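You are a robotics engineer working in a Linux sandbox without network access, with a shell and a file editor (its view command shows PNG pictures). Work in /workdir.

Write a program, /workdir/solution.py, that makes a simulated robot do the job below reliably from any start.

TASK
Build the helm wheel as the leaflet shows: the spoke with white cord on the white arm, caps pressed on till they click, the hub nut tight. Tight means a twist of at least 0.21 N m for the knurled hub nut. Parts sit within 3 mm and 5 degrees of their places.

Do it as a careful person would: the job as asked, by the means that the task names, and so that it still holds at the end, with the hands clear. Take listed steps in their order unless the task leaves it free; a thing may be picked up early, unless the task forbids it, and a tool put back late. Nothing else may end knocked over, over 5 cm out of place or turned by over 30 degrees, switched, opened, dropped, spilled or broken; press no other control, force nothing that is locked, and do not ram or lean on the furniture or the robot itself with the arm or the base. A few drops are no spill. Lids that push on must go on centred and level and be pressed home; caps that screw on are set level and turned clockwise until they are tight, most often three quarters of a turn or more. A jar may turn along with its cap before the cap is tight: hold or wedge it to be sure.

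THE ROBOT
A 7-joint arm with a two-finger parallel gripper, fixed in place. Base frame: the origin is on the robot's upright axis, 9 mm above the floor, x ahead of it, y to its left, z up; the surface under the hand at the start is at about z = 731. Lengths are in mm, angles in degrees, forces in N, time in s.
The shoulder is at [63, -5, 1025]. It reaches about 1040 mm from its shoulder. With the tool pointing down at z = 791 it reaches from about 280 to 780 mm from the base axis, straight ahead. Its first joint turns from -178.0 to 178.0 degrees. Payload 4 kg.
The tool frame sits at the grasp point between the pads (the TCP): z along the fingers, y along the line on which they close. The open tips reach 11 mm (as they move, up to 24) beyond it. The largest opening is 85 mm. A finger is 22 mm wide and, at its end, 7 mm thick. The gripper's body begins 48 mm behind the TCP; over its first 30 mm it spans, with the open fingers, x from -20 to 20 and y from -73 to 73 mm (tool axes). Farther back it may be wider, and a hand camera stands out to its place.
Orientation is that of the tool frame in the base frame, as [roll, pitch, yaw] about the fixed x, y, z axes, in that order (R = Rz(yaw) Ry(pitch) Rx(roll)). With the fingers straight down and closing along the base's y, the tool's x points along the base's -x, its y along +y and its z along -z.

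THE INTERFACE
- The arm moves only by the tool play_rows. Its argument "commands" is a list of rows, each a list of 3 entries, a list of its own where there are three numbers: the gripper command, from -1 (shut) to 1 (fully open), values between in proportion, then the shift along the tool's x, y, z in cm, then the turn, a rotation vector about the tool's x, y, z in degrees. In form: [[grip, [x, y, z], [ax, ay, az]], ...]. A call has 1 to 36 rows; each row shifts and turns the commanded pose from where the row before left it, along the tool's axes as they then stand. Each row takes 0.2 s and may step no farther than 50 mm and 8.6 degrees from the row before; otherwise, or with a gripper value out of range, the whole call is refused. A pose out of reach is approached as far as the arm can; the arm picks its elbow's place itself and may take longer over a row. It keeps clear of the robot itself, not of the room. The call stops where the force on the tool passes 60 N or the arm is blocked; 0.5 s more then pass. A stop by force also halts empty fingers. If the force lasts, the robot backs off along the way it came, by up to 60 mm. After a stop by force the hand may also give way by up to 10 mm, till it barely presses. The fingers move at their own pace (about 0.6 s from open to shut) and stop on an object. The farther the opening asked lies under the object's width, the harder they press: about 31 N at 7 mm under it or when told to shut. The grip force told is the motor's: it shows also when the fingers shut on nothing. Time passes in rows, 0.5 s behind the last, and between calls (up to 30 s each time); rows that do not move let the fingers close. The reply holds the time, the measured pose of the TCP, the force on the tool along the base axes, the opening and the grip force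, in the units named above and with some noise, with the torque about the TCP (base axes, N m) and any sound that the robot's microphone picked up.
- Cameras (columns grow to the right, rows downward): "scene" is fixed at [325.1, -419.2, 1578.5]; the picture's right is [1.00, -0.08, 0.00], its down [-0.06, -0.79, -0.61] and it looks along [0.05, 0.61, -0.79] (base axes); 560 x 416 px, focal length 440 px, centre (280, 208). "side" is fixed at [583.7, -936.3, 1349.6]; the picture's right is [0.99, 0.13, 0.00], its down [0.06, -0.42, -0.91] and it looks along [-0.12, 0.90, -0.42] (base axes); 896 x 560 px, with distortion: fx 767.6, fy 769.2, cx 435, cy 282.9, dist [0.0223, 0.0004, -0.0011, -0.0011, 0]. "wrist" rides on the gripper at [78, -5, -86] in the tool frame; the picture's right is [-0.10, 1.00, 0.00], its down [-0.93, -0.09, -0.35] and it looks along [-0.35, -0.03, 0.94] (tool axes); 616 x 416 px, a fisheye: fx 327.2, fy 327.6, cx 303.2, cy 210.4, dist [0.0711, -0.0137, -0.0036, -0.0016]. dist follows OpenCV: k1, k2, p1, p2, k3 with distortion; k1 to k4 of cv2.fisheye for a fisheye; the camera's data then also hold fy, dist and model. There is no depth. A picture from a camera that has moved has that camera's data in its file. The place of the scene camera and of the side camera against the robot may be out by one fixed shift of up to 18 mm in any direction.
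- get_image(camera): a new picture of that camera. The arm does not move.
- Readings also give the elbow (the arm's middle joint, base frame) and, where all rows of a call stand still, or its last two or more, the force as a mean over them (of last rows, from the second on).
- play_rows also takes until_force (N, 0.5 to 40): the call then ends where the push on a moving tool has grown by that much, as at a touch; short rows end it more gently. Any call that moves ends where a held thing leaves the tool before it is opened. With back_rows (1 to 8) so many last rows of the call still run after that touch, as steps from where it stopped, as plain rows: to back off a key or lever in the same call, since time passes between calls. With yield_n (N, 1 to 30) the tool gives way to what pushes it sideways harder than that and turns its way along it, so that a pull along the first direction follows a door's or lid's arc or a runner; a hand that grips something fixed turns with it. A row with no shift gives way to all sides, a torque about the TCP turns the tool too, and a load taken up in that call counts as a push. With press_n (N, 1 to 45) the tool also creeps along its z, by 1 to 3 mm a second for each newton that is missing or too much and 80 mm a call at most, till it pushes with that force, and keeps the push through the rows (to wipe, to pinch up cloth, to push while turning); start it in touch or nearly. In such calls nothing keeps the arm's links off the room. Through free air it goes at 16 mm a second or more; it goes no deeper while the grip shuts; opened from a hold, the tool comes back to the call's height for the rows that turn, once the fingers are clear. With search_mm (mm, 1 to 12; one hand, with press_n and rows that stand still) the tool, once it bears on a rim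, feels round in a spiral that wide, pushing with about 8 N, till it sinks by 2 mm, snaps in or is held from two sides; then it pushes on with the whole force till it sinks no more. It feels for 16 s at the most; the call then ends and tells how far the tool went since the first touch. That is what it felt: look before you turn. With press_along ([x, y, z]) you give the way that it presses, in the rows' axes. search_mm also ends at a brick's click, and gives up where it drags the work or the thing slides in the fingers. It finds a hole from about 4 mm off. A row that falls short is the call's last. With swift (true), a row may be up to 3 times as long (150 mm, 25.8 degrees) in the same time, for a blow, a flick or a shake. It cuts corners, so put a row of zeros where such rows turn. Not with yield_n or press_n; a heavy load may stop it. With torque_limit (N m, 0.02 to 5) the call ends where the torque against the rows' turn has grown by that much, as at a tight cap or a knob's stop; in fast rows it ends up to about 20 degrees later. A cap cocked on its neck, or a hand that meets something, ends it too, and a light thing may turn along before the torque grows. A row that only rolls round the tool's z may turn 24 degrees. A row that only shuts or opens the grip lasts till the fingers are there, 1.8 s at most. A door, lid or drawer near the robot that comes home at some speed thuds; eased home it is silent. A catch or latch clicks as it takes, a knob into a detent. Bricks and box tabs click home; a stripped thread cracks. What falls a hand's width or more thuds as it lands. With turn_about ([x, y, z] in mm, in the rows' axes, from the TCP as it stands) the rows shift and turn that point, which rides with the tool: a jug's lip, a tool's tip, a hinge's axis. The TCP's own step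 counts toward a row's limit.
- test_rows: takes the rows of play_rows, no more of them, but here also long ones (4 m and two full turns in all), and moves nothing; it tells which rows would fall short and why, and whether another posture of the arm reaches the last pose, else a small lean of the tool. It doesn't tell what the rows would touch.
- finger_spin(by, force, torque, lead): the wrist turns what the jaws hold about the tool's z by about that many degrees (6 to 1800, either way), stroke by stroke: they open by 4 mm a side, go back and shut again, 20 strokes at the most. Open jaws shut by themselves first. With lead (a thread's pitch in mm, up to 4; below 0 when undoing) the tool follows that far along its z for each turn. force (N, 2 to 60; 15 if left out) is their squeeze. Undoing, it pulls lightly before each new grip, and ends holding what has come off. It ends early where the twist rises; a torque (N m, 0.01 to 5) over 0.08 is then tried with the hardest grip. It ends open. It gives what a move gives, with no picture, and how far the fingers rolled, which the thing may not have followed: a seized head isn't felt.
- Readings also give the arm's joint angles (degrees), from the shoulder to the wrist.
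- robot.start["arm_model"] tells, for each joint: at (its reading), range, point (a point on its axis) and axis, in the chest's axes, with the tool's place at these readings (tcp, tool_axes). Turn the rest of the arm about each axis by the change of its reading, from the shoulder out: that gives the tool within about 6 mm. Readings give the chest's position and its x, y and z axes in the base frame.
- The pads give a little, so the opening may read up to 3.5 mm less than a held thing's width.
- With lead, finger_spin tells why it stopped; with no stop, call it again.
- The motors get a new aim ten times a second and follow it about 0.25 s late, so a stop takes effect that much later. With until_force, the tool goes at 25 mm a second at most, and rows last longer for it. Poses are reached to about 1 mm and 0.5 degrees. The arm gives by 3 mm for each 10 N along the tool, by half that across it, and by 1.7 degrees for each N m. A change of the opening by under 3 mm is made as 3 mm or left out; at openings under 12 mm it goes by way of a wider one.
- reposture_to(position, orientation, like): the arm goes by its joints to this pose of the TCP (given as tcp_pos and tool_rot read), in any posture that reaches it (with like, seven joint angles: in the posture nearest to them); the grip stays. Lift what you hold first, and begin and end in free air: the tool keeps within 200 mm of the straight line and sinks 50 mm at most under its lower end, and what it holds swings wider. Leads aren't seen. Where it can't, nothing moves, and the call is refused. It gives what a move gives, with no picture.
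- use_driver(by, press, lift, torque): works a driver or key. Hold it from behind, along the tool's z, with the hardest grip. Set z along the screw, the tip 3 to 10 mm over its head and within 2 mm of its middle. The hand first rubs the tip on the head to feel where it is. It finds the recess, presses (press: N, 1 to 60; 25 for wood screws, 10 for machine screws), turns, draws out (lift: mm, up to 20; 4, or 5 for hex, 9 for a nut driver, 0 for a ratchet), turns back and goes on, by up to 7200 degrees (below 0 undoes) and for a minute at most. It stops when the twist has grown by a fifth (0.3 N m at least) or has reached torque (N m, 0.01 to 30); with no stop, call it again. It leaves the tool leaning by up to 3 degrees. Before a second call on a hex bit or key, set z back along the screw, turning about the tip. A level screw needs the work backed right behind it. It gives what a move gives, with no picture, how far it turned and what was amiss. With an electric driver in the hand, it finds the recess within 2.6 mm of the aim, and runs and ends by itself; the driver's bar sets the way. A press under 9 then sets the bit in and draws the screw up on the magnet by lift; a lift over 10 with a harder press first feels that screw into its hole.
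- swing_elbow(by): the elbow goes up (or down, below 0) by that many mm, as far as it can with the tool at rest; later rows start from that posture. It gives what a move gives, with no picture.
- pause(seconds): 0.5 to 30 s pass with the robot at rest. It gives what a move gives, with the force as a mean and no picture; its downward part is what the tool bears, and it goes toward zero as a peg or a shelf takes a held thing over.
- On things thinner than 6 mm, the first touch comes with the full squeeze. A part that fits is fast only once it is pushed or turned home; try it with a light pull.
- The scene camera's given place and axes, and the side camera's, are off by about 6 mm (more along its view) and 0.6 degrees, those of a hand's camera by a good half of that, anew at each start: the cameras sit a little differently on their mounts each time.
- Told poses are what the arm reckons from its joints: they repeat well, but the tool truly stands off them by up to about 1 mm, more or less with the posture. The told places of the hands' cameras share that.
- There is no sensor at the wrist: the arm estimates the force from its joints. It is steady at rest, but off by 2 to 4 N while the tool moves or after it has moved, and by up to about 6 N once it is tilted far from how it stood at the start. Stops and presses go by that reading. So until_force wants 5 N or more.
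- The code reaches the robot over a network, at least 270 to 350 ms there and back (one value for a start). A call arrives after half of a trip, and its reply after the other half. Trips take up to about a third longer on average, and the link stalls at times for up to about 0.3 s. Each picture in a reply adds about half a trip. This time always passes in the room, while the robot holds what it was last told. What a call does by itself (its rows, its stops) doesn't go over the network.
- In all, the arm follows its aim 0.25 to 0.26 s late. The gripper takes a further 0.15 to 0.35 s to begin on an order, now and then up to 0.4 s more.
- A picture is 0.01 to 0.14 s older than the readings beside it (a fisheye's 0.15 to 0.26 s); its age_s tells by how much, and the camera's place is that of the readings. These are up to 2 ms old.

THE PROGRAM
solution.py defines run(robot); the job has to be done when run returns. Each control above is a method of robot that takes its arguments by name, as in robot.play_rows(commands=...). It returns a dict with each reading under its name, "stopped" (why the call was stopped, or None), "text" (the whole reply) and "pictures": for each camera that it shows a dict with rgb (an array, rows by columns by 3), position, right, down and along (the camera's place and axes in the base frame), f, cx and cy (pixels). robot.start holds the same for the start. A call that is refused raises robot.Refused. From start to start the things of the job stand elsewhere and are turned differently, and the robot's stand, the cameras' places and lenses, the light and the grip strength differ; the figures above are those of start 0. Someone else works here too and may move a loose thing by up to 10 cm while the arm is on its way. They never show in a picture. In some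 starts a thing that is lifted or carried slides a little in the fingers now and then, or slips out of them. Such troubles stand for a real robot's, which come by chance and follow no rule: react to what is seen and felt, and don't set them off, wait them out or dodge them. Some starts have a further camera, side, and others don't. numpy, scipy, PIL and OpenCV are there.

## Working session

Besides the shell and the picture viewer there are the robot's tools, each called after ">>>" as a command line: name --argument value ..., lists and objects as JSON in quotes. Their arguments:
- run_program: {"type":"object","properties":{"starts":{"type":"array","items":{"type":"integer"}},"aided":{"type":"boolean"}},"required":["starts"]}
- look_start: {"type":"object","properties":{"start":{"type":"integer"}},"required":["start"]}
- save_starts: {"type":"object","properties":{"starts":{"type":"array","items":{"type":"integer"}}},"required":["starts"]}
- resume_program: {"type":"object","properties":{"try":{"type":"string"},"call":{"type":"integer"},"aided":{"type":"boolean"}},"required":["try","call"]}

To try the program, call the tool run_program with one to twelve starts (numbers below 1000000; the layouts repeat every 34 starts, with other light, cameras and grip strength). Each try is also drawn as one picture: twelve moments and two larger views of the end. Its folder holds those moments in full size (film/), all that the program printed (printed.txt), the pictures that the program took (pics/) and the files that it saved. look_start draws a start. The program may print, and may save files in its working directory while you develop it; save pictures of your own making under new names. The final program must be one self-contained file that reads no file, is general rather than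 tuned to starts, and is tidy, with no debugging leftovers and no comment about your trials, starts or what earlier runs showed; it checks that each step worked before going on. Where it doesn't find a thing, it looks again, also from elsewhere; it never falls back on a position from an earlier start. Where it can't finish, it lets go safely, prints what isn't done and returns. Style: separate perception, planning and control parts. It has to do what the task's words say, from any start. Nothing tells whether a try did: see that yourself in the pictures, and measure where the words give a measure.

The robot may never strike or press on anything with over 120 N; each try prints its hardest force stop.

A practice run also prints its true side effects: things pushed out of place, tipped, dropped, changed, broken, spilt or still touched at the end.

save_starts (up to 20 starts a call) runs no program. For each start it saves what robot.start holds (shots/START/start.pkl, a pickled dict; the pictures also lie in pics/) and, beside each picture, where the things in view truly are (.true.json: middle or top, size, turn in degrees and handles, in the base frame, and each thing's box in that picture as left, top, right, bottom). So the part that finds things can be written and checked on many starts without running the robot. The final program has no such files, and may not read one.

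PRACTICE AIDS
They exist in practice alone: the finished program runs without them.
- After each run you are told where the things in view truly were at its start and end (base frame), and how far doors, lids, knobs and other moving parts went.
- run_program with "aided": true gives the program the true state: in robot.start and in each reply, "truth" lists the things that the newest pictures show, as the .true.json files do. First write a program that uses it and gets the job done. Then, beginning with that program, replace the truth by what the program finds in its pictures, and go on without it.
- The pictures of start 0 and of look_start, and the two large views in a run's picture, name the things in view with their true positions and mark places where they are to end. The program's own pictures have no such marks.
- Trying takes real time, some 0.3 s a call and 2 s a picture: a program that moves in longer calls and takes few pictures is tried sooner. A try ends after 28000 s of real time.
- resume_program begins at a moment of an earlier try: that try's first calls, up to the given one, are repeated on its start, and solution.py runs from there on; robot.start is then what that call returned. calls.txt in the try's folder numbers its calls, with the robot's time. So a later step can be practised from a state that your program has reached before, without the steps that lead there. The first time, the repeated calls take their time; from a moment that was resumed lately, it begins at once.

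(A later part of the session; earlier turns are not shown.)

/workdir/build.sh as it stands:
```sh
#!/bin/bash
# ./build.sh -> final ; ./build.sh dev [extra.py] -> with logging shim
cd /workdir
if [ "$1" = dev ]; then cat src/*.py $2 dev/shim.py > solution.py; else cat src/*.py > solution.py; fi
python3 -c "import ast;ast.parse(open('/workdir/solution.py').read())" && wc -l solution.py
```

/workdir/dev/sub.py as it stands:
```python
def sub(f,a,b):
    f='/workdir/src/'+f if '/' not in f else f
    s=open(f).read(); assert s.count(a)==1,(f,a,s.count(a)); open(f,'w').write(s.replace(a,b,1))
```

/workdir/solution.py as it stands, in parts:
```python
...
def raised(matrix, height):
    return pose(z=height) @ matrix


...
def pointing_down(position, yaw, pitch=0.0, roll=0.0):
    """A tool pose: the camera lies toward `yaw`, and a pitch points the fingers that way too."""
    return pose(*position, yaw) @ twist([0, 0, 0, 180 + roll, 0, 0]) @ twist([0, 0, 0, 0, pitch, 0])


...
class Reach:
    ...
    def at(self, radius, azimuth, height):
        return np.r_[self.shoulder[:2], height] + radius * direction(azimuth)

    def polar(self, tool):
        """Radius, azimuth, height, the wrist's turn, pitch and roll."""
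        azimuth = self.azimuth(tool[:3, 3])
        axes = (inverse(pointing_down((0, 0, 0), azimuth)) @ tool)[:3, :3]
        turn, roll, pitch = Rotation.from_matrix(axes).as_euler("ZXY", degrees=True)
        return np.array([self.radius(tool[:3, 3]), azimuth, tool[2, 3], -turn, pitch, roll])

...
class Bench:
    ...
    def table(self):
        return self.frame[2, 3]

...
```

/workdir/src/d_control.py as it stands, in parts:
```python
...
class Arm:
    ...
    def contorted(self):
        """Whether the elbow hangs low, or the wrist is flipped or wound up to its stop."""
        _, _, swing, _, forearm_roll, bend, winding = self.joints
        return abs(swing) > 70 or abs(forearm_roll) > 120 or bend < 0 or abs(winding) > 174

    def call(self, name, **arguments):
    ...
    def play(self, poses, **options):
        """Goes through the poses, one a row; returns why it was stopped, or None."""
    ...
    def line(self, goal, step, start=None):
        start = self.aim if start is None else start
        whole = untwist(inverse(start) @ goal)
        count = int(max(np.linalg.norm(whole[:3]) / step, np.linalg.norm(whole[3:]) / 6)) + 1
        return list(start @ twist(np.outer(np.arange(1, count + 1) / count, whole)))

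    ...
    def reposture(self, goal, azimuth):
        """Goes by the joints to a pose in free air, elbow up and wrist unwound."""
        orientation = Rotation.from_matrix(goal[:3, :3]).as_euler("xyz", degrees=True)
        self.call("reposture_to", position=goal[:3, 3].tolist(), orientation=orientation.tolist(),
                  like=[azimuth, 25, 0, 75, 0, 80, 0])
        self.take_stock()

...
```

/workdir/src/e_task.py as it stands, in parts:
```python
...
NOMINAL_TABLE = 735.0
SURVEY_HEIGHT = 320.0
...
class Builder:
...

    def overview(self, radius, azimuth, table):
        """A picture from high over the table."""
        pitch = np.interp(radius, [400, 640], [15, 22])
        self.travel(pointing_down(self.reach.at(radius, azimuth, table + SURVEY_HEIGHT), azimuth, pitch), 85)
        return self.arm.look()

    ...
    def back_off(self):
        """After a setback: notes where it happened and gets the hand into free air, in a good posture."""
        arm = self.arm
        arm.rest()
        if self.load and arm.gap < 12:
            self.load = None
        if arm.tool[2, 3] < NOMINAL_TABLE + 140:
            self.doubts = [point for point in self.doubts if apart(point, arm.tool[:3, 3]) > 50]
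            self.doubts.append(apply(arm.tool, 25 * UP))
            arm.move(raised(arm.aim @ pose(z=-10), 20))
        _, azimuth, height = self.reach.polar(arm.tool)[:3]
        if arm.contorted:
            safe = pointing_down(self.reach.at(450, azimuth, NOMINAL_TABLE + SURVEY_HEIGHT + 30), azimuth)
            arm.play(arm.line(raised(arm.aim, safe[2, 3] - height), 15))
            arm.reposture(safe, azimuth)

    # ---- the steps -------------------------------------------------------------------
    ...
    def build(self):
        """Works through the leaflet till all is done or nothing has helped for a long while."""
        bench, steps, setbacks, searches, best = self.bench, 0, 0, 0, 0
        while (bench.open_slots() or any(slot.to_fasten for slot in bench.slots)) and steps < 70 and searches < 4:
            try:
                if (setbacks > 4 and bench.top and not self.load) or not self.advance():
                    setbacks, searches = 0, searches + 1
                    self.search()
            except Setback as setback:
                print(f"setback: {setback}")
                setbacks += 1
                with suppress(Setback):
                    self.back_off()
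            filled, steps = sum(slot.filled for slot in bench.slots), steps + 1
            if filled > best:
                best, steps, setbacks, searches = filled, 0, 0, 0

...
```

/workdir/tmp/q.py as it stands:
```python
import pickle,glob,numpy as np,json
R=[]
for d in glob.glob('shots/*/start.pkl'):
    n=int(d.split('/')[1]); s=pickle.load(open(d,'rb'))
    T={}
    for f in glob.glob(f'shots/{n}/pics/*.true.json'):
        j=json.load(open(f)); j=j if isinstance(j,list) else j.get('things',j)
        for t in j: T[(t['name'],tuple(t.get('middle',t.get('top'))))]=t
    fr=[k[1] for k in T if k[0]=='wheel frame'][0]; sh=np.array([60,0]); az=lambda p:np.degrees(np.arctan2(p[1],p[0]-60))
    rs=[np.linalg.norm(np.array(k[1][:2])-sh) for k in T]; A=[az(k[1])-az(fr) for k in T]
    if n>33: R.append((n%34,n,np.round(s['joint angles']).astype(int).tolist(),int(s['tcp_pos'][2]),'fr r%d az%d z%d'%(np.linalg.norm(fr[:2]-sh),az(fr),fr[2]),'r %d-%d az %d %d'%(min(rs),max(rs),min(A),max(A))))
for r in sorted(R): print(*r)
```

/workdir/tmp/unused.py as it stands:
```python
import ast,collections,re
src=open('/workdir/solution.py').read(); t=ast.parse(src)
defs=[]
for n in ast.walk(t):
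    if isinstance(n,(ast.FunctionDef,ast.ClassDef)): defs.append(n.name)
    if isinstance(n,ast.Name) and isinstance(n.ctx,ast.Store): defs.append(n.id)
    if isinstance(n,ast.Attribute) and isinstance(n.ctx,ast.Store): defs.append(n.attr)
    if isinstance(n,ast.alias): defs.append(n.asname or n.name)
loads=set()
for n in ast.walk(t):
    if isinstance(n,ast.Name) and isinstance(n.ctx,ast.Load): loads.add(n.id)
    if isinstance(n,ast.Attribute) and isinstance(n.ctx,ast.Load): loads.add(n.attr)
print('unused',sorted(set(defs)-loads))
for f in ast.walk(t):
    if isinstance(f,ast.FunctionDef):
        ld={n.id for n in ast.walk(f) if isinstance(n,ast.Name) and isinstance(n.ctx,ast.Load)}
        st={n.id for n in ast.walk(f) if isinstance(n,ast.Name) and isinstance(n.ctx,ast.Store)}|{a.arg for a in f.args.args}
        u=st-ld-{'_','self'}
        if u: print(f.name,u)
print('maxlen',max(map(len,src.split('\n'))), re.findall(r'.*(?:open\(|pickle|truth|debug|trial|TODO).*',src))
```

```bash
cd /workdir && head -c 400 shots/300/pics/000_scene.true.json
```

```text
{"time_s": 0.0, "things": [{"name": "wheel frame", "centre": [404.0, 363.0, 770.0], "size": [267.0, 263.0, 54.0], "yaw": -169.0, "tilt": 0, "foot_top_z": [743.0, 797.0], "box": [174, 173, 318, 240]}, {"name": "king spoke", "centre": [538.0, 89.0, 753.0], "size": [178.0, 20.0, 20.0], "yaw": 127.0, "tilt": 0, "foot_top_z": [743.0, 763.0], "box": [244, 256, 295, 330]}, {"name": "spoke", "centre": [25
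```

```bash
cd /workdir; cmp solution.py old/final_019.py && echo "solution.py is the tested final"; sed -i "s/t.get('middle',t.get('top'))/t['centre']/" tmp/q.py; python3 tmp/q.py | tr -d ','
```

```text
solution.py is the tested final
0 306 [35 24 -9 81 4 75 136] 1016 fr r487 az53 z758 r 282-827 az -72 37
0 345678 [70 18 -1 86 0 75 109] 1034 fr r487 az53 z758 r 282-827 az -72 37
1 307 [56 15 -5 101 1 64 119] 984 fr r486 az58 z765 r 342-806 az -60 36
1 234567 [51 19 -1 96 0 65 128] 982 fr r486 az58 z765 r 342-806 az -60 36
2 308 [-17 25 -48 95 20 69 144] 988 fr r440 az6 z774 r 322-758 az -65 41
2 123456 [-34 24 -65 86 21 84 149] 1070 fr r440 az6 z774 r 322-758 az -65 41
3 309 [8 23 32 78 -12 82 -157] 1057 fr r562 az48 z761 r 342-865 az -57 40
3 12345 [-24 39 -66 78 35 85 141] 1022 fr r562 az48 z761 r 342-865 az -57 40
3 890123 [-12 23 -49 88 17 78 141] 1040 fr r562 az48 z761 r 342-865 az -57 40
4 310 [62 17 -4 81 1 83 114] 1077 fr r567 az54 z775 r 335-849 az -53 36
5 311 [-37 25 -78 92 24 84 137] 1068 fr r470 az48 z763 r 407-787 az -59 42
6 312 [125 -43 86 97 43 87 137] 1017 fr r544 az57 z759 r 276-846 az -63 38
7 313 [22 23 50 89 -18 76 -150] 1024 fr r483 az46 z769 r 326-835 az -48 48
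8 314 [33 26 -9 72 4 82 139] 1047 fr r494 az43 z773 r 456-865 az -55 43
8 789012 [11 30 44 82 -21 76 -146] 1002 fr r494 az43 z773 r 456-865 az -55 43
9 315 [53 18 -2 82 0 79 126] 1055 fr r333 az11 z759 r 319-754 az -74 40
9 56789 [-22 26 24 73 -11 83 -134] 1052 fr r333 az11 z759 r 319-754 az -74 40
10 316 [70 13 0 86 0 81 110] 1076 fr r415 az49 z759 r 381-720 az -58 52
11 317 [26 26 -14 71 6 84 140] 1059 fr r410 az34 z759 r 410-823 az -47 59
12 318 [38 18 -2 78 1 84 140] 1082 fr r366 az9 z772 r 327-717 az -69 44
13 319 [77 19 -1 84 0 76 102] 1038 fr r487 az64 z766 r 291-834 az -61 46
14 320 [22 29 43 81 -20 78 -159] 1014 fr r577 az62 z762 r 453-851 az -63 39
15 321 [58 26 -1 85 0 70 121] 986 fr r444 az50 z776 r 346-756 az -56 53
16 322 [-26 36 -54 82 29 77 151] 988 fr r333 az5 z760 r 306-715 az -56 62
16 45678 [34 25 -10 88 4 68 135] 978 fr r333 az5 z760 r 306-715 az -56 62
17 323 [72 19 -5 84 2 78 103] 1048 fr r519 az58 z762 r 332-874 az -58 36
17 1003 [67 17 0 99 0 63 113] 975 fr r519 az58 z762 r 332-874 az -58 36
18 324 [-28 23 -60 90 20 78 146] 1044 fr r421 az11 z763 r 217-730 az -67 51
19 257 [-24 35 -54 79 28 80 150] 1010 fr r384 az-5 z760 r 295-737 az -60 56
19 325 [1 27 36 77 -16 81 -146] 1035 fr r384 az-5 z760 r 295-737 az -60 56
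19 4099 [-30 25 -65 87 22 82 143] 1061 fr r384 az-5 z760 r 295-737 az -60 56
20 326 [-32 26 -71 83 24 88 142] 1090 fr r485 az52 z772 r 366-815 az -53 44
21 327 [43 16 -3 91 1 73 134] 1028 fr r578 az54 z774 r 300-849 az -56 40
21 78901 [-43 26 -65 93 24 77 155] 1026 fr r578 az54 z774 r 300-849 az -56 40
22 328 [124 -43 86 96 43 88 138] 1022 fr r468 az8 z770 r 413-818 az -56 53
22 567890 [-7 28 36 79 -17 78 -136] 1015 fr r468 az8 z770 r 413-818 az -56 53
23 329 [84 20 -1 83 0 77 96] 1041 fr r459 az49 z762 r 365-782 az -55 49
23 34567 [-39 44 -67 82 40 80 152] 972 fr r459 az49 z762 r 365-782 az -55 49
23 678901 [-32 25 -65 89 22 81 145] 1051 fr r459 az49 z762 r 365-782 az -55 49
24 330 [59 16 -4 82 1 82 116] 1075 fr r432 az66 z775 r 372-786 az -63 34
25 331 [37 23 -7 89 3 68 135] 988 fr r472 az42 z757 r 375-792 az -49 47
25 7777 [83 19 4 80 -1 81 101] 1066 fr r472 az42 z757 r 375-792 az -49 47
26 332 [-17 26 -51 86 20 79 144] 1035 fr r513 az56 z772 r 298-843 az -59 40
26 67890 [65 15 0 94 0 71 114] 1018 fr r513 az56 z772 r 298-843 az -59 40
27 333 [-12 28 29 81 -14 74 -138] 995 fr r394 az-13 z768 r 240-815 az -56 60
28 300 [-27 34 -54 83 28 77 151] 999 fr r500 az46 z770 r 422-798 az -50 46
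28 334 [49 17 0 93 0 70 131] 1011 fr r500 az46 z770 r 422-798 az -50 46
29 301 [-26 36 -53 80 28 78 152] 998 fr r344 az2 z771 r 344-770 az -60 59
29 335 [-22 28 21 81 -10 73 -136] 991 fr r344 az2 z771 r 344-770 az -60 59
30 302 [1 30 40 83 -19 74 -140] 986 fr r458 az21 z758 r 362-843 az -55 37
30 336 [11 19 30 83 -10 80 -160] 1057 fr r458 az21 z758 r 362-843 az -55 37
30 23456 [59 23 -4 82 1 75 117] 1020 fr r458 az21 z758 r 362-843 az -55 37
31 303 [-50 18 0 96 0 66 -130] 989 fr r479 az2 z767 r 290-742 az -50 50
31 337 [122 -44 80 91 43 96 141] 1060 fr r479 az2 z767 r 290-742 az -50 50
32 304 [-6 28 34 83 -16 74 -138] 995 fr r412 az-15 z776 r 295-731 az -47 70
32 338 [-48 19 2 92 -1 69 -130] 1000 fr r412 az-15 z776 r 295-731 az -47 70
33 101 [128 -51 75 94 49 99 130] 1041 fr r396 az-5 z772 r 255-795 az -52 52
33 305 [-62 15 4 92 -1 73 -114] 1030 fr r396 az-5 z772 r 255-795 az -52 52
33 339 [-30 25 -64 92 23 77 143] 1030 fr r396 az-5 z772 r 255-795 az -52 52
33 456789 [2 15 -31 84 8 82 147] 1081 fr r396 az-5 z772 r 255-795 az -52 52
```

```bash
cd /workdir && cat > tmp/e.py <<'EOF'
exec(open('/workdir/dev/sub.py').read())
sub('src/d_control.py','''        """Whether the elbow hangs low, or the wrist is flipped or wound up to its stop."""
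        _, _, swing, _, forearm_roll, bend, winding = self.joints
        return abs(swing) > 70 or abs(forearm_roll) > 120 or bend < 0 or abs(winding) > 174
''','''        """Whether the shoulder is turned far round, the elbow hangs low, or the wrist is flipped or wound up."""
        turn, lean, swing, _, forearm_roll, bend, winding = self.joints
        return (abs(turn) > 150 or lean < -35 or abs(swing) > 70
                or abs(forearm_roll) > 120 or bend < 0 or abs(winding) > 174)
''')
sub('src/e_task.py','''        _, azimuth, height = self.reach.polar(arm.tool)[:3]
        if arm.contorted:
            safe = pointing_down(self.reach.at(450, azimuth, NOMINAL_TABLE + SURVEY_HEIGHT + 30), azimuth)
            arm.play(arm.line(raised(arm.aim, safe[2, 3] - height), 15))
            arm.reposture(safe, azimuth)
''','''        self.straighten()
''')
sub('src/e_task.py','''    def overview(self, radius, azimuth, table):
''','''    def straighten(self):
        """Brings the arm, if it is contorted, into a plain posture high over the table."""
        arm = self.arm
        if arm.contorted:
            _, azimuth, height = self.reach.polar(arm.tool)[:3]
            safe = pointing_down(self.reach.at(450, azimuth, NOMINAL_TABLE + SURVEY_HEIGHT + 30), azimuth)
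            arm.play(arm.line(raised(arm.aim, safe[2, 3] - height), 15))
            arm.reposture(safe, azimuth)

    def overview(self, radius, azimuth, table):
''')
sub('src/e_task.py','''        bench, steps, setbacks, searches, best = self.bench, 0, 0, 0, 0
''','''        bench, steps, setbacks, searches, best = self.bench, 0, 0, 0, 0
        with suppress(Setback):
            self.straighten()
''')
EOF
python3 tmp/e.py && ./build.sh && python3 tmp/unused.py && diff old/final_019.py solution.py
```

```text
2178 solution.py
unused ['_', '__init__', 'run']
maxlen 119 []
1626,1628c1626,1629
<         """Whether the elbow hangs low, or the wrist is flipped or wound up to its stop."""
<         _, _, swing, _, forearm_roll, bend, winding = self.joints
<         return abs(swing) > 70 or abs(forearm_roll) > 120 or bend < 0 or abs(winding) > 174
---
>         """Whether the shoulder is turned far round, the elbow hangs low, or the wrist is flipped or wound up."""
>         turn, lean, swing, _, forearm_roll, bend, winding = self.joints
>         return (abs(turn) > 150 or lean < -35 or abs(swing) > 70
>                 or abs(forearm_roll) > 120 or bend < 0 or abs(winding) > 174)
1767a1769,1777
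>     def straighten(self):
>         """Brings the arm, if it is contorted, into a plain posture high over the table."""
>         arm = self.arm
>         if arm.contorted:
>             _, azimuth, height = self.reach.polar(arm.tool)[:3]
>             safe = pointing_down(self.reach.at(450, azimuth, NOMINAL_TABLE + SURVEY_HEIGHT + 30), azimuth)
>             arm.play(arm.line(raised(arm.aim, safe[2, 3] - height), 15))
>             arm.reposture(safe, azimuth)
> 
2079,2083c2089
<         _, azimuth, height = self.reach.polar(arm.tool)[:3]
<         if arm.contorted:
<             safe = pointing_down(self.reach.at(450, azimuth, NOMINAL_TABLE + SURVEY_HEIGHT + 30), azimuth)
<             arm.play(arm.line(raised(arm.aim, safe[2, 3] - height), 15))
<             arm.reposture(safe, azimuth)
---
>         self.straighten()
2134a2141,2142
>         with suppress(Setback):
>             self.straighten()
```

>>> run_program --starts '[101,312,328,337,311,326,309,324,323,34567,56789,789012]'

```text
start 101: the program ran to its end; ended at 1353 s after 536 calls; force stops 0; side effects: none; picture: runs/024_start101/film.png
truly, at the start (base frame, mm): wheel frame middle [455.0, -39.0, 772.0], turned -84.0 degrees; king spoke middle [572.0, 397.0, 755.0], turned -87.0 degrees; spoke middle [278.0, 223.0, 755.0], turned -80.0 degrees; spoke middle [523.0, -496.0, 755.0], turned 73.0 degrees; spoke middle [795.0, -303.0, 755.0], turned -22.0 degrees; spoke middle [402.0, -547.0, 755.0], turned -57.0 degrees; spoke middle [630.0, -260.0, 755.0], turned 105.0 degrees; rim piece middle [564.0, 169.0, 755.0], turned -158.0 degrees; rim piece middle [397.0, -323.0, 755.0], turned -74.0 degrees; rim piece middle [418.0, 272.0, 755.0], turned -94.0 degrees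; rim piece middle [276.0, -136.0, 755.0], turned 99.0 degrees; rim piece middle [367.0, 325.0, 755.0], turned 76.0 degrees; rim piece middle [499.0, 343.0, 755.0], turned 84.0 degrees; hub plate middle [506.0, -341.0, 753.0], turned -120.0 degrees; pin cap middle [332.0, -198.0, 752.0], turned -52.0 degrees; pin cap middle [564.0, -520.0, 752.0], turned -12.0 degrees
truly, at the end (base frame, mm): wheel frame middle [508.0, -47.0, 772.0], turned -84.0 degrees; king spoke middle [520.0, -158.0, 759.0], turned -84.0 degrees; spoke middle [407.0, -2.0, 759.0], turned 156.0 degrees; spoke middle [599.0, 18.0, 759.0], turned 36.0 degrees; spoke middle [496.0, 64.0, 759.0], turned 96.0 degrees; spoke middle [610.0, -92.0, 759.0], turned -24.0 degrees; spoke middle [419.0, -113.0, 759.0], turned -144.0 degrees; rim piece middle [577.0, -141.0, 759.0], turned -144.0 degrees; rim piece middle [461.0, -153.0, 759.0], turned 156.0 degrees; rim piece middle [393.0, -59.0, 759.0], turned 97.0 degrees; rim piece middle [625.0, -35.0, 759.0], turned -84.0 degrees; rim piece middle [555.0, 60.0, 759.0], turned -24.0 degrees; rim piece middle [439.0, 47.0, 759.0], turned 36.0 degrees; hub plate middle [509.0, -48.0, 777.0], turned -83.0 degrees; pin cap middle [398.0, 2.0, 776.0], turned -15.0 degrees; pin cap middle [606.0, 25.0, 776.0], turned -80.0 degrees
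setback: the wheel frame has moved
the wheel is built

start 312: the program ran to its end; ended at 1473 s after 564 calls; force stops 0; side effects: none; picture: runs/024_start312/film.png
truly, at the start (base frame, mm): wheel frame middle [349.0, 461.0, 759.0], turned -50.0 degrees; king spoke middle [193.0, 602.0, 742.0], turned -132.0 degrees; spoke middle [358.0, 198.0, 742.0], turned -132.0 degrees; spoke middle [757.0, 80.0, 742.0], turned 87.0 degrees; spoke middle [622.0, 13.0, 742.0], turned -30.0 degrees; spoke middle [680.0, 312.0, 742.0], turned -130.0 degrees; spoke middle [165.0, 373.0, 742.0], turned 116.0 degrees; rim piece middle [385.0, 58.0, 742.0], turned -45.0 degrees; rim piece middle [506.0, 155.0, 742.0], turned 65.0 degrees; rim piece middle [78.0, 540.0, 742.0], turned -59.0 degrees; rim piece middle [313.0, 808.0, 742.0], turned -38.0 degrees; rim piece middle [-16.0, 700.0, 742.0], turned -30.0 degrees; rim piece middle [200.0, 690.0, 742.0], turned -120.0 degrees; hub plate middle [665.0, 160.0, 740.0], turned -53.0 degrees; pin cap middle [245.0, 206.0, 739.0], turned -153.0 degrees; pin cap middle [505.0, -41.0, 739.0], turned 133.0 degrees
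truly, at the end (base frame, mm): wheel frame middle [327.0, 453.0, 759.0], turned -49.0 degrees; king spoke middle [401.0, 369.0, 746.0], turned -49.0 degrees; spoke middle [292.0, 348.0, 746.0], turned -109.0 degrees; spoke middle [437.0, 475.0, 746.0], turned 11.0 degrees; spoke middle [219.0, 432.0, 746.0], turned -169.0 degrees; spoke middle [364.0, 558.0, 746.0], turned 71.0 degrees; spoke middle [254.0, 537.0, 746.0], turned 132.0 degrees; rim piece middle [241.0, 376.0, 746.0], turned 131.0 degrees; rim piece middle [438.0, 415.0, 746.0], turned -109.0 degrees; rim piece middle [217.0, 491.0, 746.0], turned 71.0 degrees; rim piece middle [350.0, 339.0, 746.0], turned -169.0 degrees; rim piece middle [305.0, 568.0, 746.0], turned 11.0 degrees; rim piece middle [415.0, 529.0, 746.0], turned -49.0 degrees; hub plate middle [328.0, 452.0, 764.0], turned 3.0 degrees; pin cap middle [366.0, 568.0, 763.0], turned 84.0 degrees; pin cap middle [407.0, 362.0, 763.0], turned -126.0 degrees
the wheel is built

start 328: the program ran to its end; ended at 1617 s after 645 calls; force stops 0; side effects: none; picture: runs/024_start328/film.png
truly, at the start (base frame, mm): wheel frame middle [524.0, 66.0, 770.0], turned -98.0 degrees; king spoke middle [638.0, 432.0, 753.0], turned 89.0 degrees; spoke middle [305.0, 446.0, 753.0], turned -86.0 degrees; spoke middle [397.0, -240.0, 753.0], turned -84.0 degrees; spoke middle [392.0, 460.0, 753.0], turned 75.0 degrees; spoke middle [524.0, -445.0, 753.0], turned -53.0 degrees; spoke middle [483.0, 389.0, 753.0], turned -67.0 degrees; rim piece middle [450.0, 231.0, 753.0], turned -171.0 degrees; rim piece middle [445.0, -204.0, 753.0], turned -82.0 degrees; rim piece middle [505.0, -253.0, 753.0], turned -93.0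 degrees; rim piece middle [646.0, -217.0, 753.0], turned 92.0 degrees; rim piece middle [518.0, 434.0, 753.0], turned 106.0 degrees; rim piece middle [747.0, -168.0, 753.0], turned 151.0 degrees; hub plate middle [811.0, -325.0, 751.0], turned -140.0 degrees; pin cap middle [471.0, -463.0, 750.0], turned 81.0 degrees; pin cap middle [684.0, -340.0, 750.0], turned -20.0 degrees
truly, at the end (base frame, mm): 
setback: stopped in row 14: the held thing left the tool; the commanded pose is now the measured one
setback: stopped in row 18: the held thing left the tool; the commanded pose is now the measured one
setback: stopped in row 18: the held thing left the tool; the commanded pose is now the measured one
the wheel is built

start 337: the program ran to its end; ended at 1413 s after 538 calls; force stops 0; side effects: none; picture: runs/024_start337/film.png
truly, at the start (base frame, mm): wheel frame middle [539.0, 17.0, 767.0], turned 125.0 degrees; king spoke middle [524.0, 416.0, 750.0], turned 84.0 degrees; spoke middle [322.0, 330.0, 750.0], turned 98.0 degrees; spoke middle [407.0, 384.0, 750.0], turned -70.0 degrees; spoke middle [446.0, 501.0, 750.0], turned -97.0 degrees; spoke middle [614.0, 409.0, 750.0], turned -82.0 degrees; spoke middle [703.0, 339.0, 750.0], turned -113.0 degrees; rim piece middle [385.0, -297.0, 750.0], turned -95.0 degrees; rim piece middle [332.0, -101.0, 750.0], turned -85.0 degrees; rim piece middle [441.0, -264.0, 750.0], turned -75.0 degrees; rim piece middle [537.0, -244.0, 750.0], turned -92.0 degrees; rim piece middle [624.0, -292.0, 750.0], turned -32.0 degrees; rim piece middle [752.0, -266.0, 750.0], turned 113.0 degrees; hub plate middle [604.0, -505.0, 748.0], turned 2.0 degrees; pin cap middle [433.0, -358.0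, 747.0], turned -147.0 degrees; pin cap middle [504.0, -500.0, 747.0], turned 131.0 degrees
truly, at the end (base frame, mm): wheel frame middle [539.0, 17.0, 767.0], turned 125.0 degrees; king spoke middle [475.0, 108.0, 754.0], turned 125.0 degrees; spoke middle [603.0, -74.0, 754.0], turned -55.0 degrees; spoke middle [492.0, -84.0, 754.0], turned -115.0 degrees; spoke middle [428.0, 8.0, 754.0], turned -175.0 degrees; spoke middle [586.0, 118.0, 754.0], turned 65.0 degrees; spoke middle [650.0, 27.0, 754.0], turned 5.0 degrees; rim piece middle [549.0, -99.0, 754.0], turned -175.0 degrees; rim piece middle [434.0, 66.0, 754.0], turned 65.0 degrees; rim piece middle [634.0, 84.0, 754.0], turned -55.0 degrees; rim piece middle [529.0, 133.0, 754.0], turned 5.0 degrees; rim piece middle [645.0, -32.0, 754.0], turned -115.0 degrees; rim piece middle [444.0, -49.0, 754.0], turned 125.0 degrees; hub plate middle [540.0, 17.0, 772.0], turned 51.0 degrees; pin cap middle [470.0, 116.0, 771.0], turned -127.0 degrees; pin cap middle [488.0, -92.0, 771.0], turned -149.0 degrees
the wheel is built

start 311: the program ran to its end; ended at 1609 s after 650 calls; force stops 0; side effects: none; picture: runs/024_start311/film.png
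truly, at the start (base frame, mm): wheel frame middle [370.0, 354.0, 763.0], turned 105.0 degrees; king spoke middle [294.0, 718.0, 746.0], turned -60.0 degrees; spoke middle [86.0, 481.0, 746.0], turned -56.0 degrees; spoke middle [521.0, 206.0, 746.0], turned -165.0 degrees; spoke middle [51.0, 461.0, 746.0], turned 128.0 degrees; spoke middle [735.0, 15.0, 746.0], turned -156.0 degrees; spoke middle [209.0, 653.0, 746.0], turned -48.0 degrees; rim piece middle [466.0, 31.0, 746.0], turned -48.0 degrees; rim piece middle [548.0, 32.0, 746.0], turned -66.0 degrees; rim piece middle [651.0, 96.0, 746.0], turned -85.0 degrees; rim piece middle [132.0, 656.0, 746.0], turned 120.0 degrees; rim piece middle [130.0, 541.0, 746.0], turned -48.0 degrees; rim piece middle [674.0, 299.0, 746.0], turned 19.0 degrees; hub plate middle [830.0, 166.0, 744.0], turned 120.0 degrees; pin cap middle [651.0, -115.0, 743.0], turned 114.0 degrees; pin cap middle [691.0, -77.0, 743.0], turned 76.0 degrees
truly, at the end (base frame, mm): wheel frame middle [371.0, 354.0, 763.0], turned 106.0 degrees; king spoke middle [341.0, 461.0, 750.0], turned 106.0 degrees; spoke middle [293.0, 275.0, 750.0], turned -134.0 degrees; spoke middle [401.0, 246.0, 750.0], turned -75.0 degrees; spoke middle [449.0, 433.0, 750.0], turned 46.0 degrees; spoke middle [479.0, 326.0, 750.0], turned -14.0 degrees; spoke middle [263.0, 381.0, 750.0], turned 166.0 degrees; rim piece middle [259.0, 323.0, 750.0], turned 106.0 degrees; rim piece middle [454.0, 273.0, 750.0], turned -134.0 degrees; rim piece middle [341.0, 241.0, 750.0], turned 166.0 degrees; rim piece middle [287.0, 435.0, 750.0], turned 46.0 degrees; rim piece middle [483.0, 385.0, 750.0], turned -74.0 degrees; rim piece middle [400.0, 467.0, 750.0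], turned -14.0 degrees; hub plate middle [372.0, 354.0, 768.0], turned 150.0 degrees; pin cap middle [403.0, 237.0, 767.0], turned -156.0 degrees; pin cap middle [286.0, 267.0, 767.0], turned 120.0 degrees
setback: stopped in row 9: the held thing left the tool; the commanded pose is now the measured one
setback: stopped in row 1: the held thing left the tool; the commanded pose is now the measured one
setback: stopped in row 3: the held thing left the tool; the commanded pose is now the measured one
setback: stopped in row 28: the held thing left the tool; the commanded pose is now the measured one
setback: stopped in row 6: the held thing left the tool; the commanded pose is now the measured one
the wheel is built

start 326: the program ran to its end; ended at 1599 s after 600 calls; force stops 0; side effects: none; picture: runs/024_start326/film.png
truly, at the start (base frame, mm): wheel frame middle [358.0, 383.0, 772.0], turned -28.0 degrees; king spoke middle [781.0, 121.0, 755.0], turned -70.0 degrees; spoke middle [134.0, 359.0, 755.0], turned -33.0 degrees; spoke middle [240.0, 492.0, 755.0], turned -142.0 degrees; spoke middle [-4.0, 527.0, 755.0], turned 140.0 degrees; spoke middle [87.0, 630.0, 755.0], turned 131.0 degrees; spoke middle [526.0, 118.0, 755.0], turned 112.0 degrees; rim piece middle [484.0, 66.0, 755.0], turned -55.0 degrees; rim piece middle [296.0, 649.0, 755.0], turned 127.0 degrees; rim piece middle [337.0, 705.0, 755.0], turned 136.0 degrees; rim piece middle [795.0, 353.0, 755.0], turned -75.0 degrees; rim piece middle [629.0, 181.0, 755.0], turned -178.0 degrees; rim piece middle [601.0, 318.0, 755.0], turned -135.0 degrees; hub plate middle [589.0, -17.0, 753.0], turned -83.0 degrees; pin cap middle [728.0, 272.0, 752.0], turned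 -125.0 degrees; pin cap middle [542.0, 222.0, 752.0], turned -84.0 degrees
truly, at the end (base frame, mm): wheel frame middle [361.0, 381.0, 772.0], turned -27.0 degrees; king spoke middle [460.0, 331.0, 759.0], turned -27.0 degrees; spoke middle [267.0, 320.0, 759.0], turned -147.0 degrees; spoke middle [367.0, 271.0, 759.0], turned -87.0 degrees; spoke middle [453.0, 442.0, 759.0], turned 33.0 degrees; spoke middle [262.0, 431.0, 759.0], turned 153.0 degrees; spoke middle [355.0, 492.0, 759.0], turned 93.0 degrees; rim piece middle [245.0, 374.0, 759.0], turned 93.0 degrees; rim piece middle [298.0, 478.0, 759.0], turned 33.0 degrees; rim piece middle [413.0, 484.0, 759.0], turned -27.0 degrees; rim piece middle [308.0, 277.0, 759.0], turned 153.0 degrees; rim piece middle [477.0, 388.0, 759.0], turned -87.0 degrees; rim piece middle [424.0, 283.0, 759.0], turned -147.0 degrees; hub plate middle [361.0, 382.0, 777.0], turned -20.0 degrees; pin cap middle [253.0, 436.0, 777.0], turned -137.0 degrees; pin cap middle [354.0, 502.0, 777.0], turned -170.0 degrees
the wheel is built

start 309: the program ran to its end; ended at 1492 s after 582 calls; force stops 0; side effects: none; picture: runs/024_start309/film.png
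truly, at the start (base frame, mm): wheel frame middle [429.0, 424.0, 761.0], turned -67.0 degrees; king spoke middle [329.0, 615.0, 744.0], turned -147.0 degrees; spoke middle [72.0, 470.0, 744.0], turned -47.0 degrees; spoke middle [793.0, 143.0, 744.0], turned 23.0 degrees; spoke middle [328.0, 213.0, 744.0], turned -84.0 degrees; spoke middle [203.0, 682.0, 744.0], turned -58.0 degrees; spoke middle [69.0, 581.0, 744.0], turned 117.0 degrees; rim piece middle [191.0, 602.0, 744.0], turned 125.0 degrees; rim piece middle [477.0, 73.0, 744.0], turned -57.0 degrees; rim piece middle [533.0, 106.0, 744.0], turned -61.0 degrees; rim piece middle [574.0, 151.0, 744.0], turned -60.0 degrees; rim piece middle [482.0, 756.0, 744.0], turned 17.0 degrees; rim piece middle [639.0, 10.0, 744.0], turned 177.0 degrees; hub plate middle [797.0, 22.0, 742.0], turned 38.0 degrees; pin cap middle [506.0, -66.0, 741.0], turned 139.0 degrees; pin cap middle [731.0, 54.0, 741.0], turned 11.0 degrees
truly, at the end (base frame, mm): wheel frame middle [402.0, 407.0, 761.0], turned -66.0 degrees; king spoke middle [447.0, 305.0, 748.0], turned -66.0 degrees; spoke middle [291.0, 418.0, 748.0], turned 174.0 degrees; spoke middle [467.0, 497.0, 748.0], turned 54.0 degrees; spoke middle [337.0, 316.0, 748.0], turned -126.0 degrees; spoke middle [356.0, 508.0, 748.0], turned 114.0 degrees; spoke middle [512.0, 396.0, 748.0], turned -6.0 degrees; rim piece middle [308.0, 475.0, 748.0], turned 54.0 degrees; rim piece middle [296.0, 359.0, 748.0], turned 114.0 degrees; rim piece middle [413.0, 522.0, 748.0], turned -6.0 degrees; rim piece middle [390.0, 291.0, 748.0], turned 174.0 degrees; rim piece middle [508.0, 455.0, 748.0], turned -66.0 degrees; rim piece middle [496.0, 339.0, 748.0], turned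 -126.0 degrees; hub plate middle [402.0, 407.0, 766.0], turned 92.0 degrees; pin cap middle [331.0, 309.0, 765.0], turned -152.0 degrees; pin cap middle [281.0, 419.0, 765.0], turned 49.0 degrees
setback: the cap does not lie as it did
the wheel is built

start 324: the program ran to its end; ended at 1432 s after 562 calls; force stops 0; side effects: none; picture: runs/024_start324/film.png
truly, at the start (base frame, mm): wheel frame middle [474.0, 81.0, 763.0], turned 103.0 degrees; king spoke middle [414.0, 497.0, 746.0], turned -86.0 degrees; spoke middle [284.0, 424.0, 746.0], turned 85.0 degrees; spoke middle [327.0, 421.0, 746.0], turned -99.0 degrees; spoke middle [382.0, 408.0, 746.0], turned -86.0 degrees; spoke middle [423.0, -242.0, 746.0], turned -102.0 degrees; spoke middle [648.0, -225.0, 746.0], turned -180.0 degrees; rim piece middle [473.0, -384.0, 746.0], turned 106.0 degrees; rim piece middle [304.0, -248.0, 746.0], turned 100.0 degrees; rim piece middle [490.0, 385.0, 746.0], turned 125.0 degrees; rim piece middle [553.0, -375.0, 746.0], turned 95.0 degrees; rim piece middle [611.0, 454.0, 746.0], turned -80.0 degrees; rim piece middle [691.0, -369.0, 746.0], turned -75.0 degrees; hub plate middle [356.0, -446.0, 744.0], turned -180.0 degrees; pin cap middle [273.0, -43.0, 743.0], turned 30.0 degrees; pin cap middle [387.0, -167.0, 743.0], turned 33.0 degrees
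truly, at the end (base frame, mm): wheel frame middle [474.0, 81.0, 763.0], turned 103.0 degrees; king spoke middle [448.0, 189.0, 750.0], turned 103.0 degrees; spoke middle [499.0, -27.0, 750.0], turned -77.0 degrees; spoke middle [555.0, 157.0, 750.0], turned 43.0 degrees; spoke middle [367.0, 114.0, 750.0], turned 163.0 degrees; spoke middle [580.0, 49.0, 750.0], turned -17.0 degrees; spoke middle [392.0, 5.0, 750.0], turned -137.0 degrees; rim piece middle [553.0, -4.0, 750.0], turned -137.0 degrees; rim piece middle [440.0, -30.0, 750.0], turned 164.0 degrees; rim piece middle [394.0, 166.0, 750.0], turned 43.0 degrees; rim piece middle [360.0, 55.0, 750.0], turned 103.0 degrees; rim piece middle [587.0, 107.0, 750.0], turned -77.0 degrees; rim piece middle [507.0, 193.0, 750.0], turned -17.0 degrees; hub plate middle [474.0, 81.0, 768.0], turned -107.0 degrees; pin cap middle [562.0, 164.0, 767.0], turned -61.0 degrees; pin cap middle [446.0, 199.0, 767.0], turned 16.0 degrees
the wheel is built

start 323: the program ran to its end; ended at 1440 s after 560 calls; force stops 0; side effects: none; picture: runs/024_start323/film.png
truly, at the start (base frame, mm): wheel frame middle [331.0, 443.0, 762.0], turned -31.0 degrees; king spoke middle [1.0, 613.0, 745.0], turned -58.0 degrees; spoke middle [13.0, 517.0, 745.0], turned -54.0 degrees; spoke middle [101.0, 710.0, 745.0], turned -27.0 degrees; spoke middle [74.0, 629.0, 745.0], turned -56.0 degrees; spoke middle [556.0, 134.0, 745.0], turned -56.0 degrees; spoke middle [231.0, 611.0, 745.0], turned 37.0 degrees; rim piece middle [458.0, 52.0, 745.0], turned -20.0 degrees; rim piece middle [315.0, 837.0, 745.0], turned 118.0 degrees; rim piece middle [241.0, 279.0, 745.0], turned -55.0 degrees; rim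 piece middle [589.0, 185.0, 745.0], turned -65.0 degrees; rim piece middle [595.0, 312.0, 745.0], turned -46.0 degrees; rim piece middle [690.0, 351.0, 745.0], turned 59.0 degrees; hub plate middle [813.0, 262.0, 743.0], turned -86.0 degrees; pin cap middle [705.0, 153.0, 742.0], turned -68.0 degrees; pin cap middle [675.0, -2.0, 742.0], turned -36.0 degrees
truly, at the end (base frame, mm): wheel frame middle [330.0, 443.0, 762.0], turned -31.0 degrees; king spoke middle [426.0, 385.0, 749.0], turned -31.0 degrees; spoke middle [329.0, 331.0, 749.0], turned -91.0 degrees; spoke middle [332.0, 554.0, 749.0], turned 90.0 degrees; spoke middle [234.0, 388.0, 749.0], turned -151.0 degrees; spoke middle [235.0, 499.0, 749.0], turned 150.0 degrees; spoke middle [428.0, 497.0, 749.0], turned 29.0 degrees; rim piece middle [271.0, 342.0, 749.0], turned 149.0 degrees; rim piece middle [390.0, 542.0, 749.0], turned -30.0 degrees; rim piece middle [447.0, 441.0, 749.0], turned -91.0 degrees; rim piece middle [214.0, 444.0, 749.0], turned 89.0 degrees; rim piece middle [387.0, 341.0, 749.0], turned -151.0 degrees; rim piece middle [273.0, 544.0, 749.0], turned 29.0 degrees; hub plate middle [331.0, 443.0, 767.0], turned -42.0 degrees; pin cap middle [332.0, 564.0, 766.0], turned -143.0 degrees; pin cap middle [436.0, 502.0, 766.0], turned 143.0 degrees
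setback: the fingers missed the rim
the wheel is built

start 34567: the program ran to its end; ended at 1579 s after 635 calls; force stops 0; side effects: none; picture: runs/024_start34567/film.png
truly, at the start (base frame, mm): wheel frame middle [356.0, 351.0, 762.0], turned -101.0 degrees; king spoke middle [19.0, 589.0, 745.0], turned -49.0 degrees; spoke middle [-32.0, 545.0, 745.0], turned -61.0 degrees; spoke middle [94.0, 678.0, 745.0], turned 131.0 degrees; spoke middle [36.0, 635.0, 745.0], turned -49.0 degrees; spoke middle [109.0, 452.0, 745.0], turned -140.0 degrees; spoke middle [153.0, 777.0, 745.0], turned -16.0 degrees; rim piece middle [422.0, 51.0, 745.0], turned -57.0 degrees; rim piece middle [471.0, 105.0, 745.0], turned -31.0 degrees; rim piece middle [520.0, 150.0, 745.0], turned -36.0 degrees; rim piece middle [548.0, 217.0, 745.0], turned -53.0 degrees; rim piece middle [611.0, 270.0, 745.0], turned -52.0 degrees; rim piece middle [667.0, 351.0, 745.0], turned -178.0 degrees; hub plate middle [785.0, 184.0, 743.0], turned 51.0 degrees; pin cap middle [541.0, -49.0, 742.0], turned -161.0 degrees; pin cap middle [572.0, 57.0, 742.0], turned 131.0 degrees
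truly, at the end (base frame, mm): wheel frame middle [356.0, 352.0, 762.0], turned -101.0 degrees; king spoke middle [335.0, 243.0, 749.0], turned -101.0 degrees; spoke middle [250.0, 317.0, 749.0], turned -161.0 degrees; spoke middle [440.0, 278.0, 749.0], turned -41.0 degrees; spoke middle [273.0, 426.0, 749.0], turned 139.0 degrees; spoke middle [462.0, 388.0, 749.0], turned 19.0 degrees; spoke middle [378.0, 460.0, 749.0], turned 78.0 degrees; rim piece middle [243.0, 375.0, 749.0], turned 78.0 degrees; rim piece middle [280.0, 265.0, 749.0], turned 138.0 degrees; rim piece middle [320.0, 463.0, 749.0], turned 19.0 degrees; rim piece middle [433.0, 440.0, 749.0], turned -41.0 degrees; rim piece middle [393.0, 242.0, 749.0], turned -161.0 degrees; rim piece middle [470.0, 328.0, 749.0], turned -101.0 degrees; hub plate middle [357.0, 353.0, 767.0], turned 84.0 degrees; pin cap middle [241.0, 313.0, 766.0], turned -113.0 degrees; pin cap middle [447.0, 272.0, 766.0], turned -124.0 degrees
setback: stopped in row 1: the held thing left the tool; the commanded pose is now the measured one
setback: stopped in row 3: the held thing left the tool; the commanded pose is now the measured one
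setback: stopped in row 7: the held thing left the tool; the commanded pose is now the measured one
setback: stopped in row 29: the held thing left the tool; the commanded pose is now the measured one
the wheel is built

start 56789: the program ran to its end; ended at 1399 s after 551 calls; force stops 0; side effects: none; picture: runs/024_start56789/film.png
truly, at the start (base frame, mm): wheel frame middle [386.0, 69.0, 759.0], turned 178.0 degrees; king spoke middle [729.0, 349.0, 742.0], turned -50.0 degrees; spoke middle [708.0, -364.0, 742.0], turned -100.0 degrees; spoke middle [375.0, 347.0, 742.0], turned -95.0 degrees; spoke middle [449.0, 400.0, 742.0], turned 89.0 degrees; spoke middle [334.0, 353.0, 742.0], turned 86.0 degrees; spoke middle [633.0, 155.0, 742.0], turned 81.0 degrees; rim piece middle [330.0, -531.0, 742.0], turned -156.0 degrees; rim piece middle [358.0, -292.0, 742.0], turned -88.0 degrees; rim piece middle [479.0, -342.0, 742.0], turned 174.0 degrees; rim piece middle [317.0, -189.0, 742.0], turned 10.0 degrees; rim piece middle [518.0, -229.0, 742.0], turned 90.0 degrees; rim piece middle [515.0, 326.0, 742.0], turned 101.0 degrees; hub plate middle [514.0, -547.0, 740.0], turned 174.0 degrees; pin cap middle [298.0, -296.0, 739.0], turned -172.0 degrees; pin cap middle [545.0, -298.0, 739.0], turned -91.0 degrees
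truly, at the end (base frame, mm): wheel frame middle [457.0, 87.0, 759.0], turned 178.0 degrees; king spoke middle [346.0, 92.0, 746.0], turned 178.0 degrees; spoke middle [568.0, 83.0, 746.0], turned -2.0 degrees; spoke middle [397.0, -7.0, 746.0], turned -122.0 degrees; spoke middle [509.0, -11.0, 746.0], turned -62.0 degrees; spoke middle [405.0, 186.0, 746.0], turned 118.0 degrees; spoke middle [516.0, 182.0, 746.0], turned 58.0 degrees; rim piece middle [555.0, 25.0, 746.0], turned -122.0 degrees; rim piece middle [359.0, 149.0, 746.0], turned 58.0 degrees; rim piece middle [452.0, -29.0, 746.0], turned 178.0 degrees; rim piece middle [560.0, 142.0, 746.0], turned -62.0 degrees; rim piece middle [353.0, 33.0, 746.0], turned 118.0 degrees; rim piece middle [461.0, 204.0, 746.0], turned -2.0 degrees; hub plate middle [457.0, 87.0, 764.0], turned -143.0 degrees; pin cap middle [400.0, 194.0, 764.0], turned -159.0 degrees; pin cap middle [577.0, 83.0, 764.0], turned 86.0 degrees
the wheel is built

start 789012: the program ran to its end; ended at 1491 s after 596 calls; force stops 0; side effects: none; picture: runs/024_start789012/film.png
truly, at the start (base frame, mm): wheel frame middle [417.0, 342.0, 773.0], turned -50.0 degrees; king spoke middle [567.0, 83.0, 756.0], turned 110.0 degrees; spoke middle [79.0, 476.0, 756.0], turned -56.0 degrees; spoke middle [130.0, 521.0, 756.0], turned -43.0 degrees; spoke middle [225.0, 427.0, 756.0], turned 38.0 degrees; spoke middle [208.0, 561.0, 756.0], turned 119.0 degrees; spoke middle [242.0, 672.0, 756.0], turned -44.0 degrees; rim piece middle [516.0, -17.0, 756.0], turned -42.0 degrees; rim piece middle [494.0, 566.0, 756.0], turned -37.0 degrees; rim piece middle [757.0, 261.0, 756.0], turned 43.0 degrees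; rim piece middle [696.0, -6.0, 756.0], turned 81.0 degrees; rim piece middle [700.0, 116.0, 756.0], turned -53.0 degrees; rim piece middle [656.0, 298.0, 756.0], turned -121.0 degrees; hub plate middle [911.0, 158.0, 754.0], turned -9.0 degrees; pin cap middle [721.0, -116.0, 753.0], turned -165.0 degrees; pin cap middle [759.0, -144.0, 753.0], turned -39.0 degrees
truly, at the end (base frame, mm): wheel frame middle [417.0, 342.0, 773.0], turned -50.0 degrees; king spoke middle [488.0, 256.0, 760.0], turned -50.0 degrees; spoke middle [527.0, 361.0, 760.0], turned 10.0 degrees; spoke middle [456.0, 446.0, 760.0], turned 70.0 degrees; spoke middle [346.0, 427.0, 760.0], turned 130.0 degrees; spoke middle [378.0, 238.0, 760.0], turned -110.0 degrees; spoke middle [308.0, 323.0, 760.0], turned -170.0 degrees; rim piece middle [328.0, 267.0, 760.0], turned 130.0 degrees; rim piece middle [507.0, 416.0, 760.0], turned -50.0 degrees; rim piece middle [308.0, 382.0, 760.0], turned 69.0 degrees; rim piece middle [436.0, 227.0, 760.0], turned -170.0 degrees; rim piece middle [397.0, 457.0, 760.0], turned 9.0 degrees; rim piece middle [527.0, 301.0, 760.0], turned -110.0 degrees; hub plate middle [416.0, 342.0, 778.0], turned 76.0 degrees; pin cap middle [375.0, 228.0, 778.0], turned -109.0 degrees; pin cap middle [459.0, 455.0, 778.0], turned -104.0 degrees
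setback: the spoke does not lie as it did
the wheel is built
```

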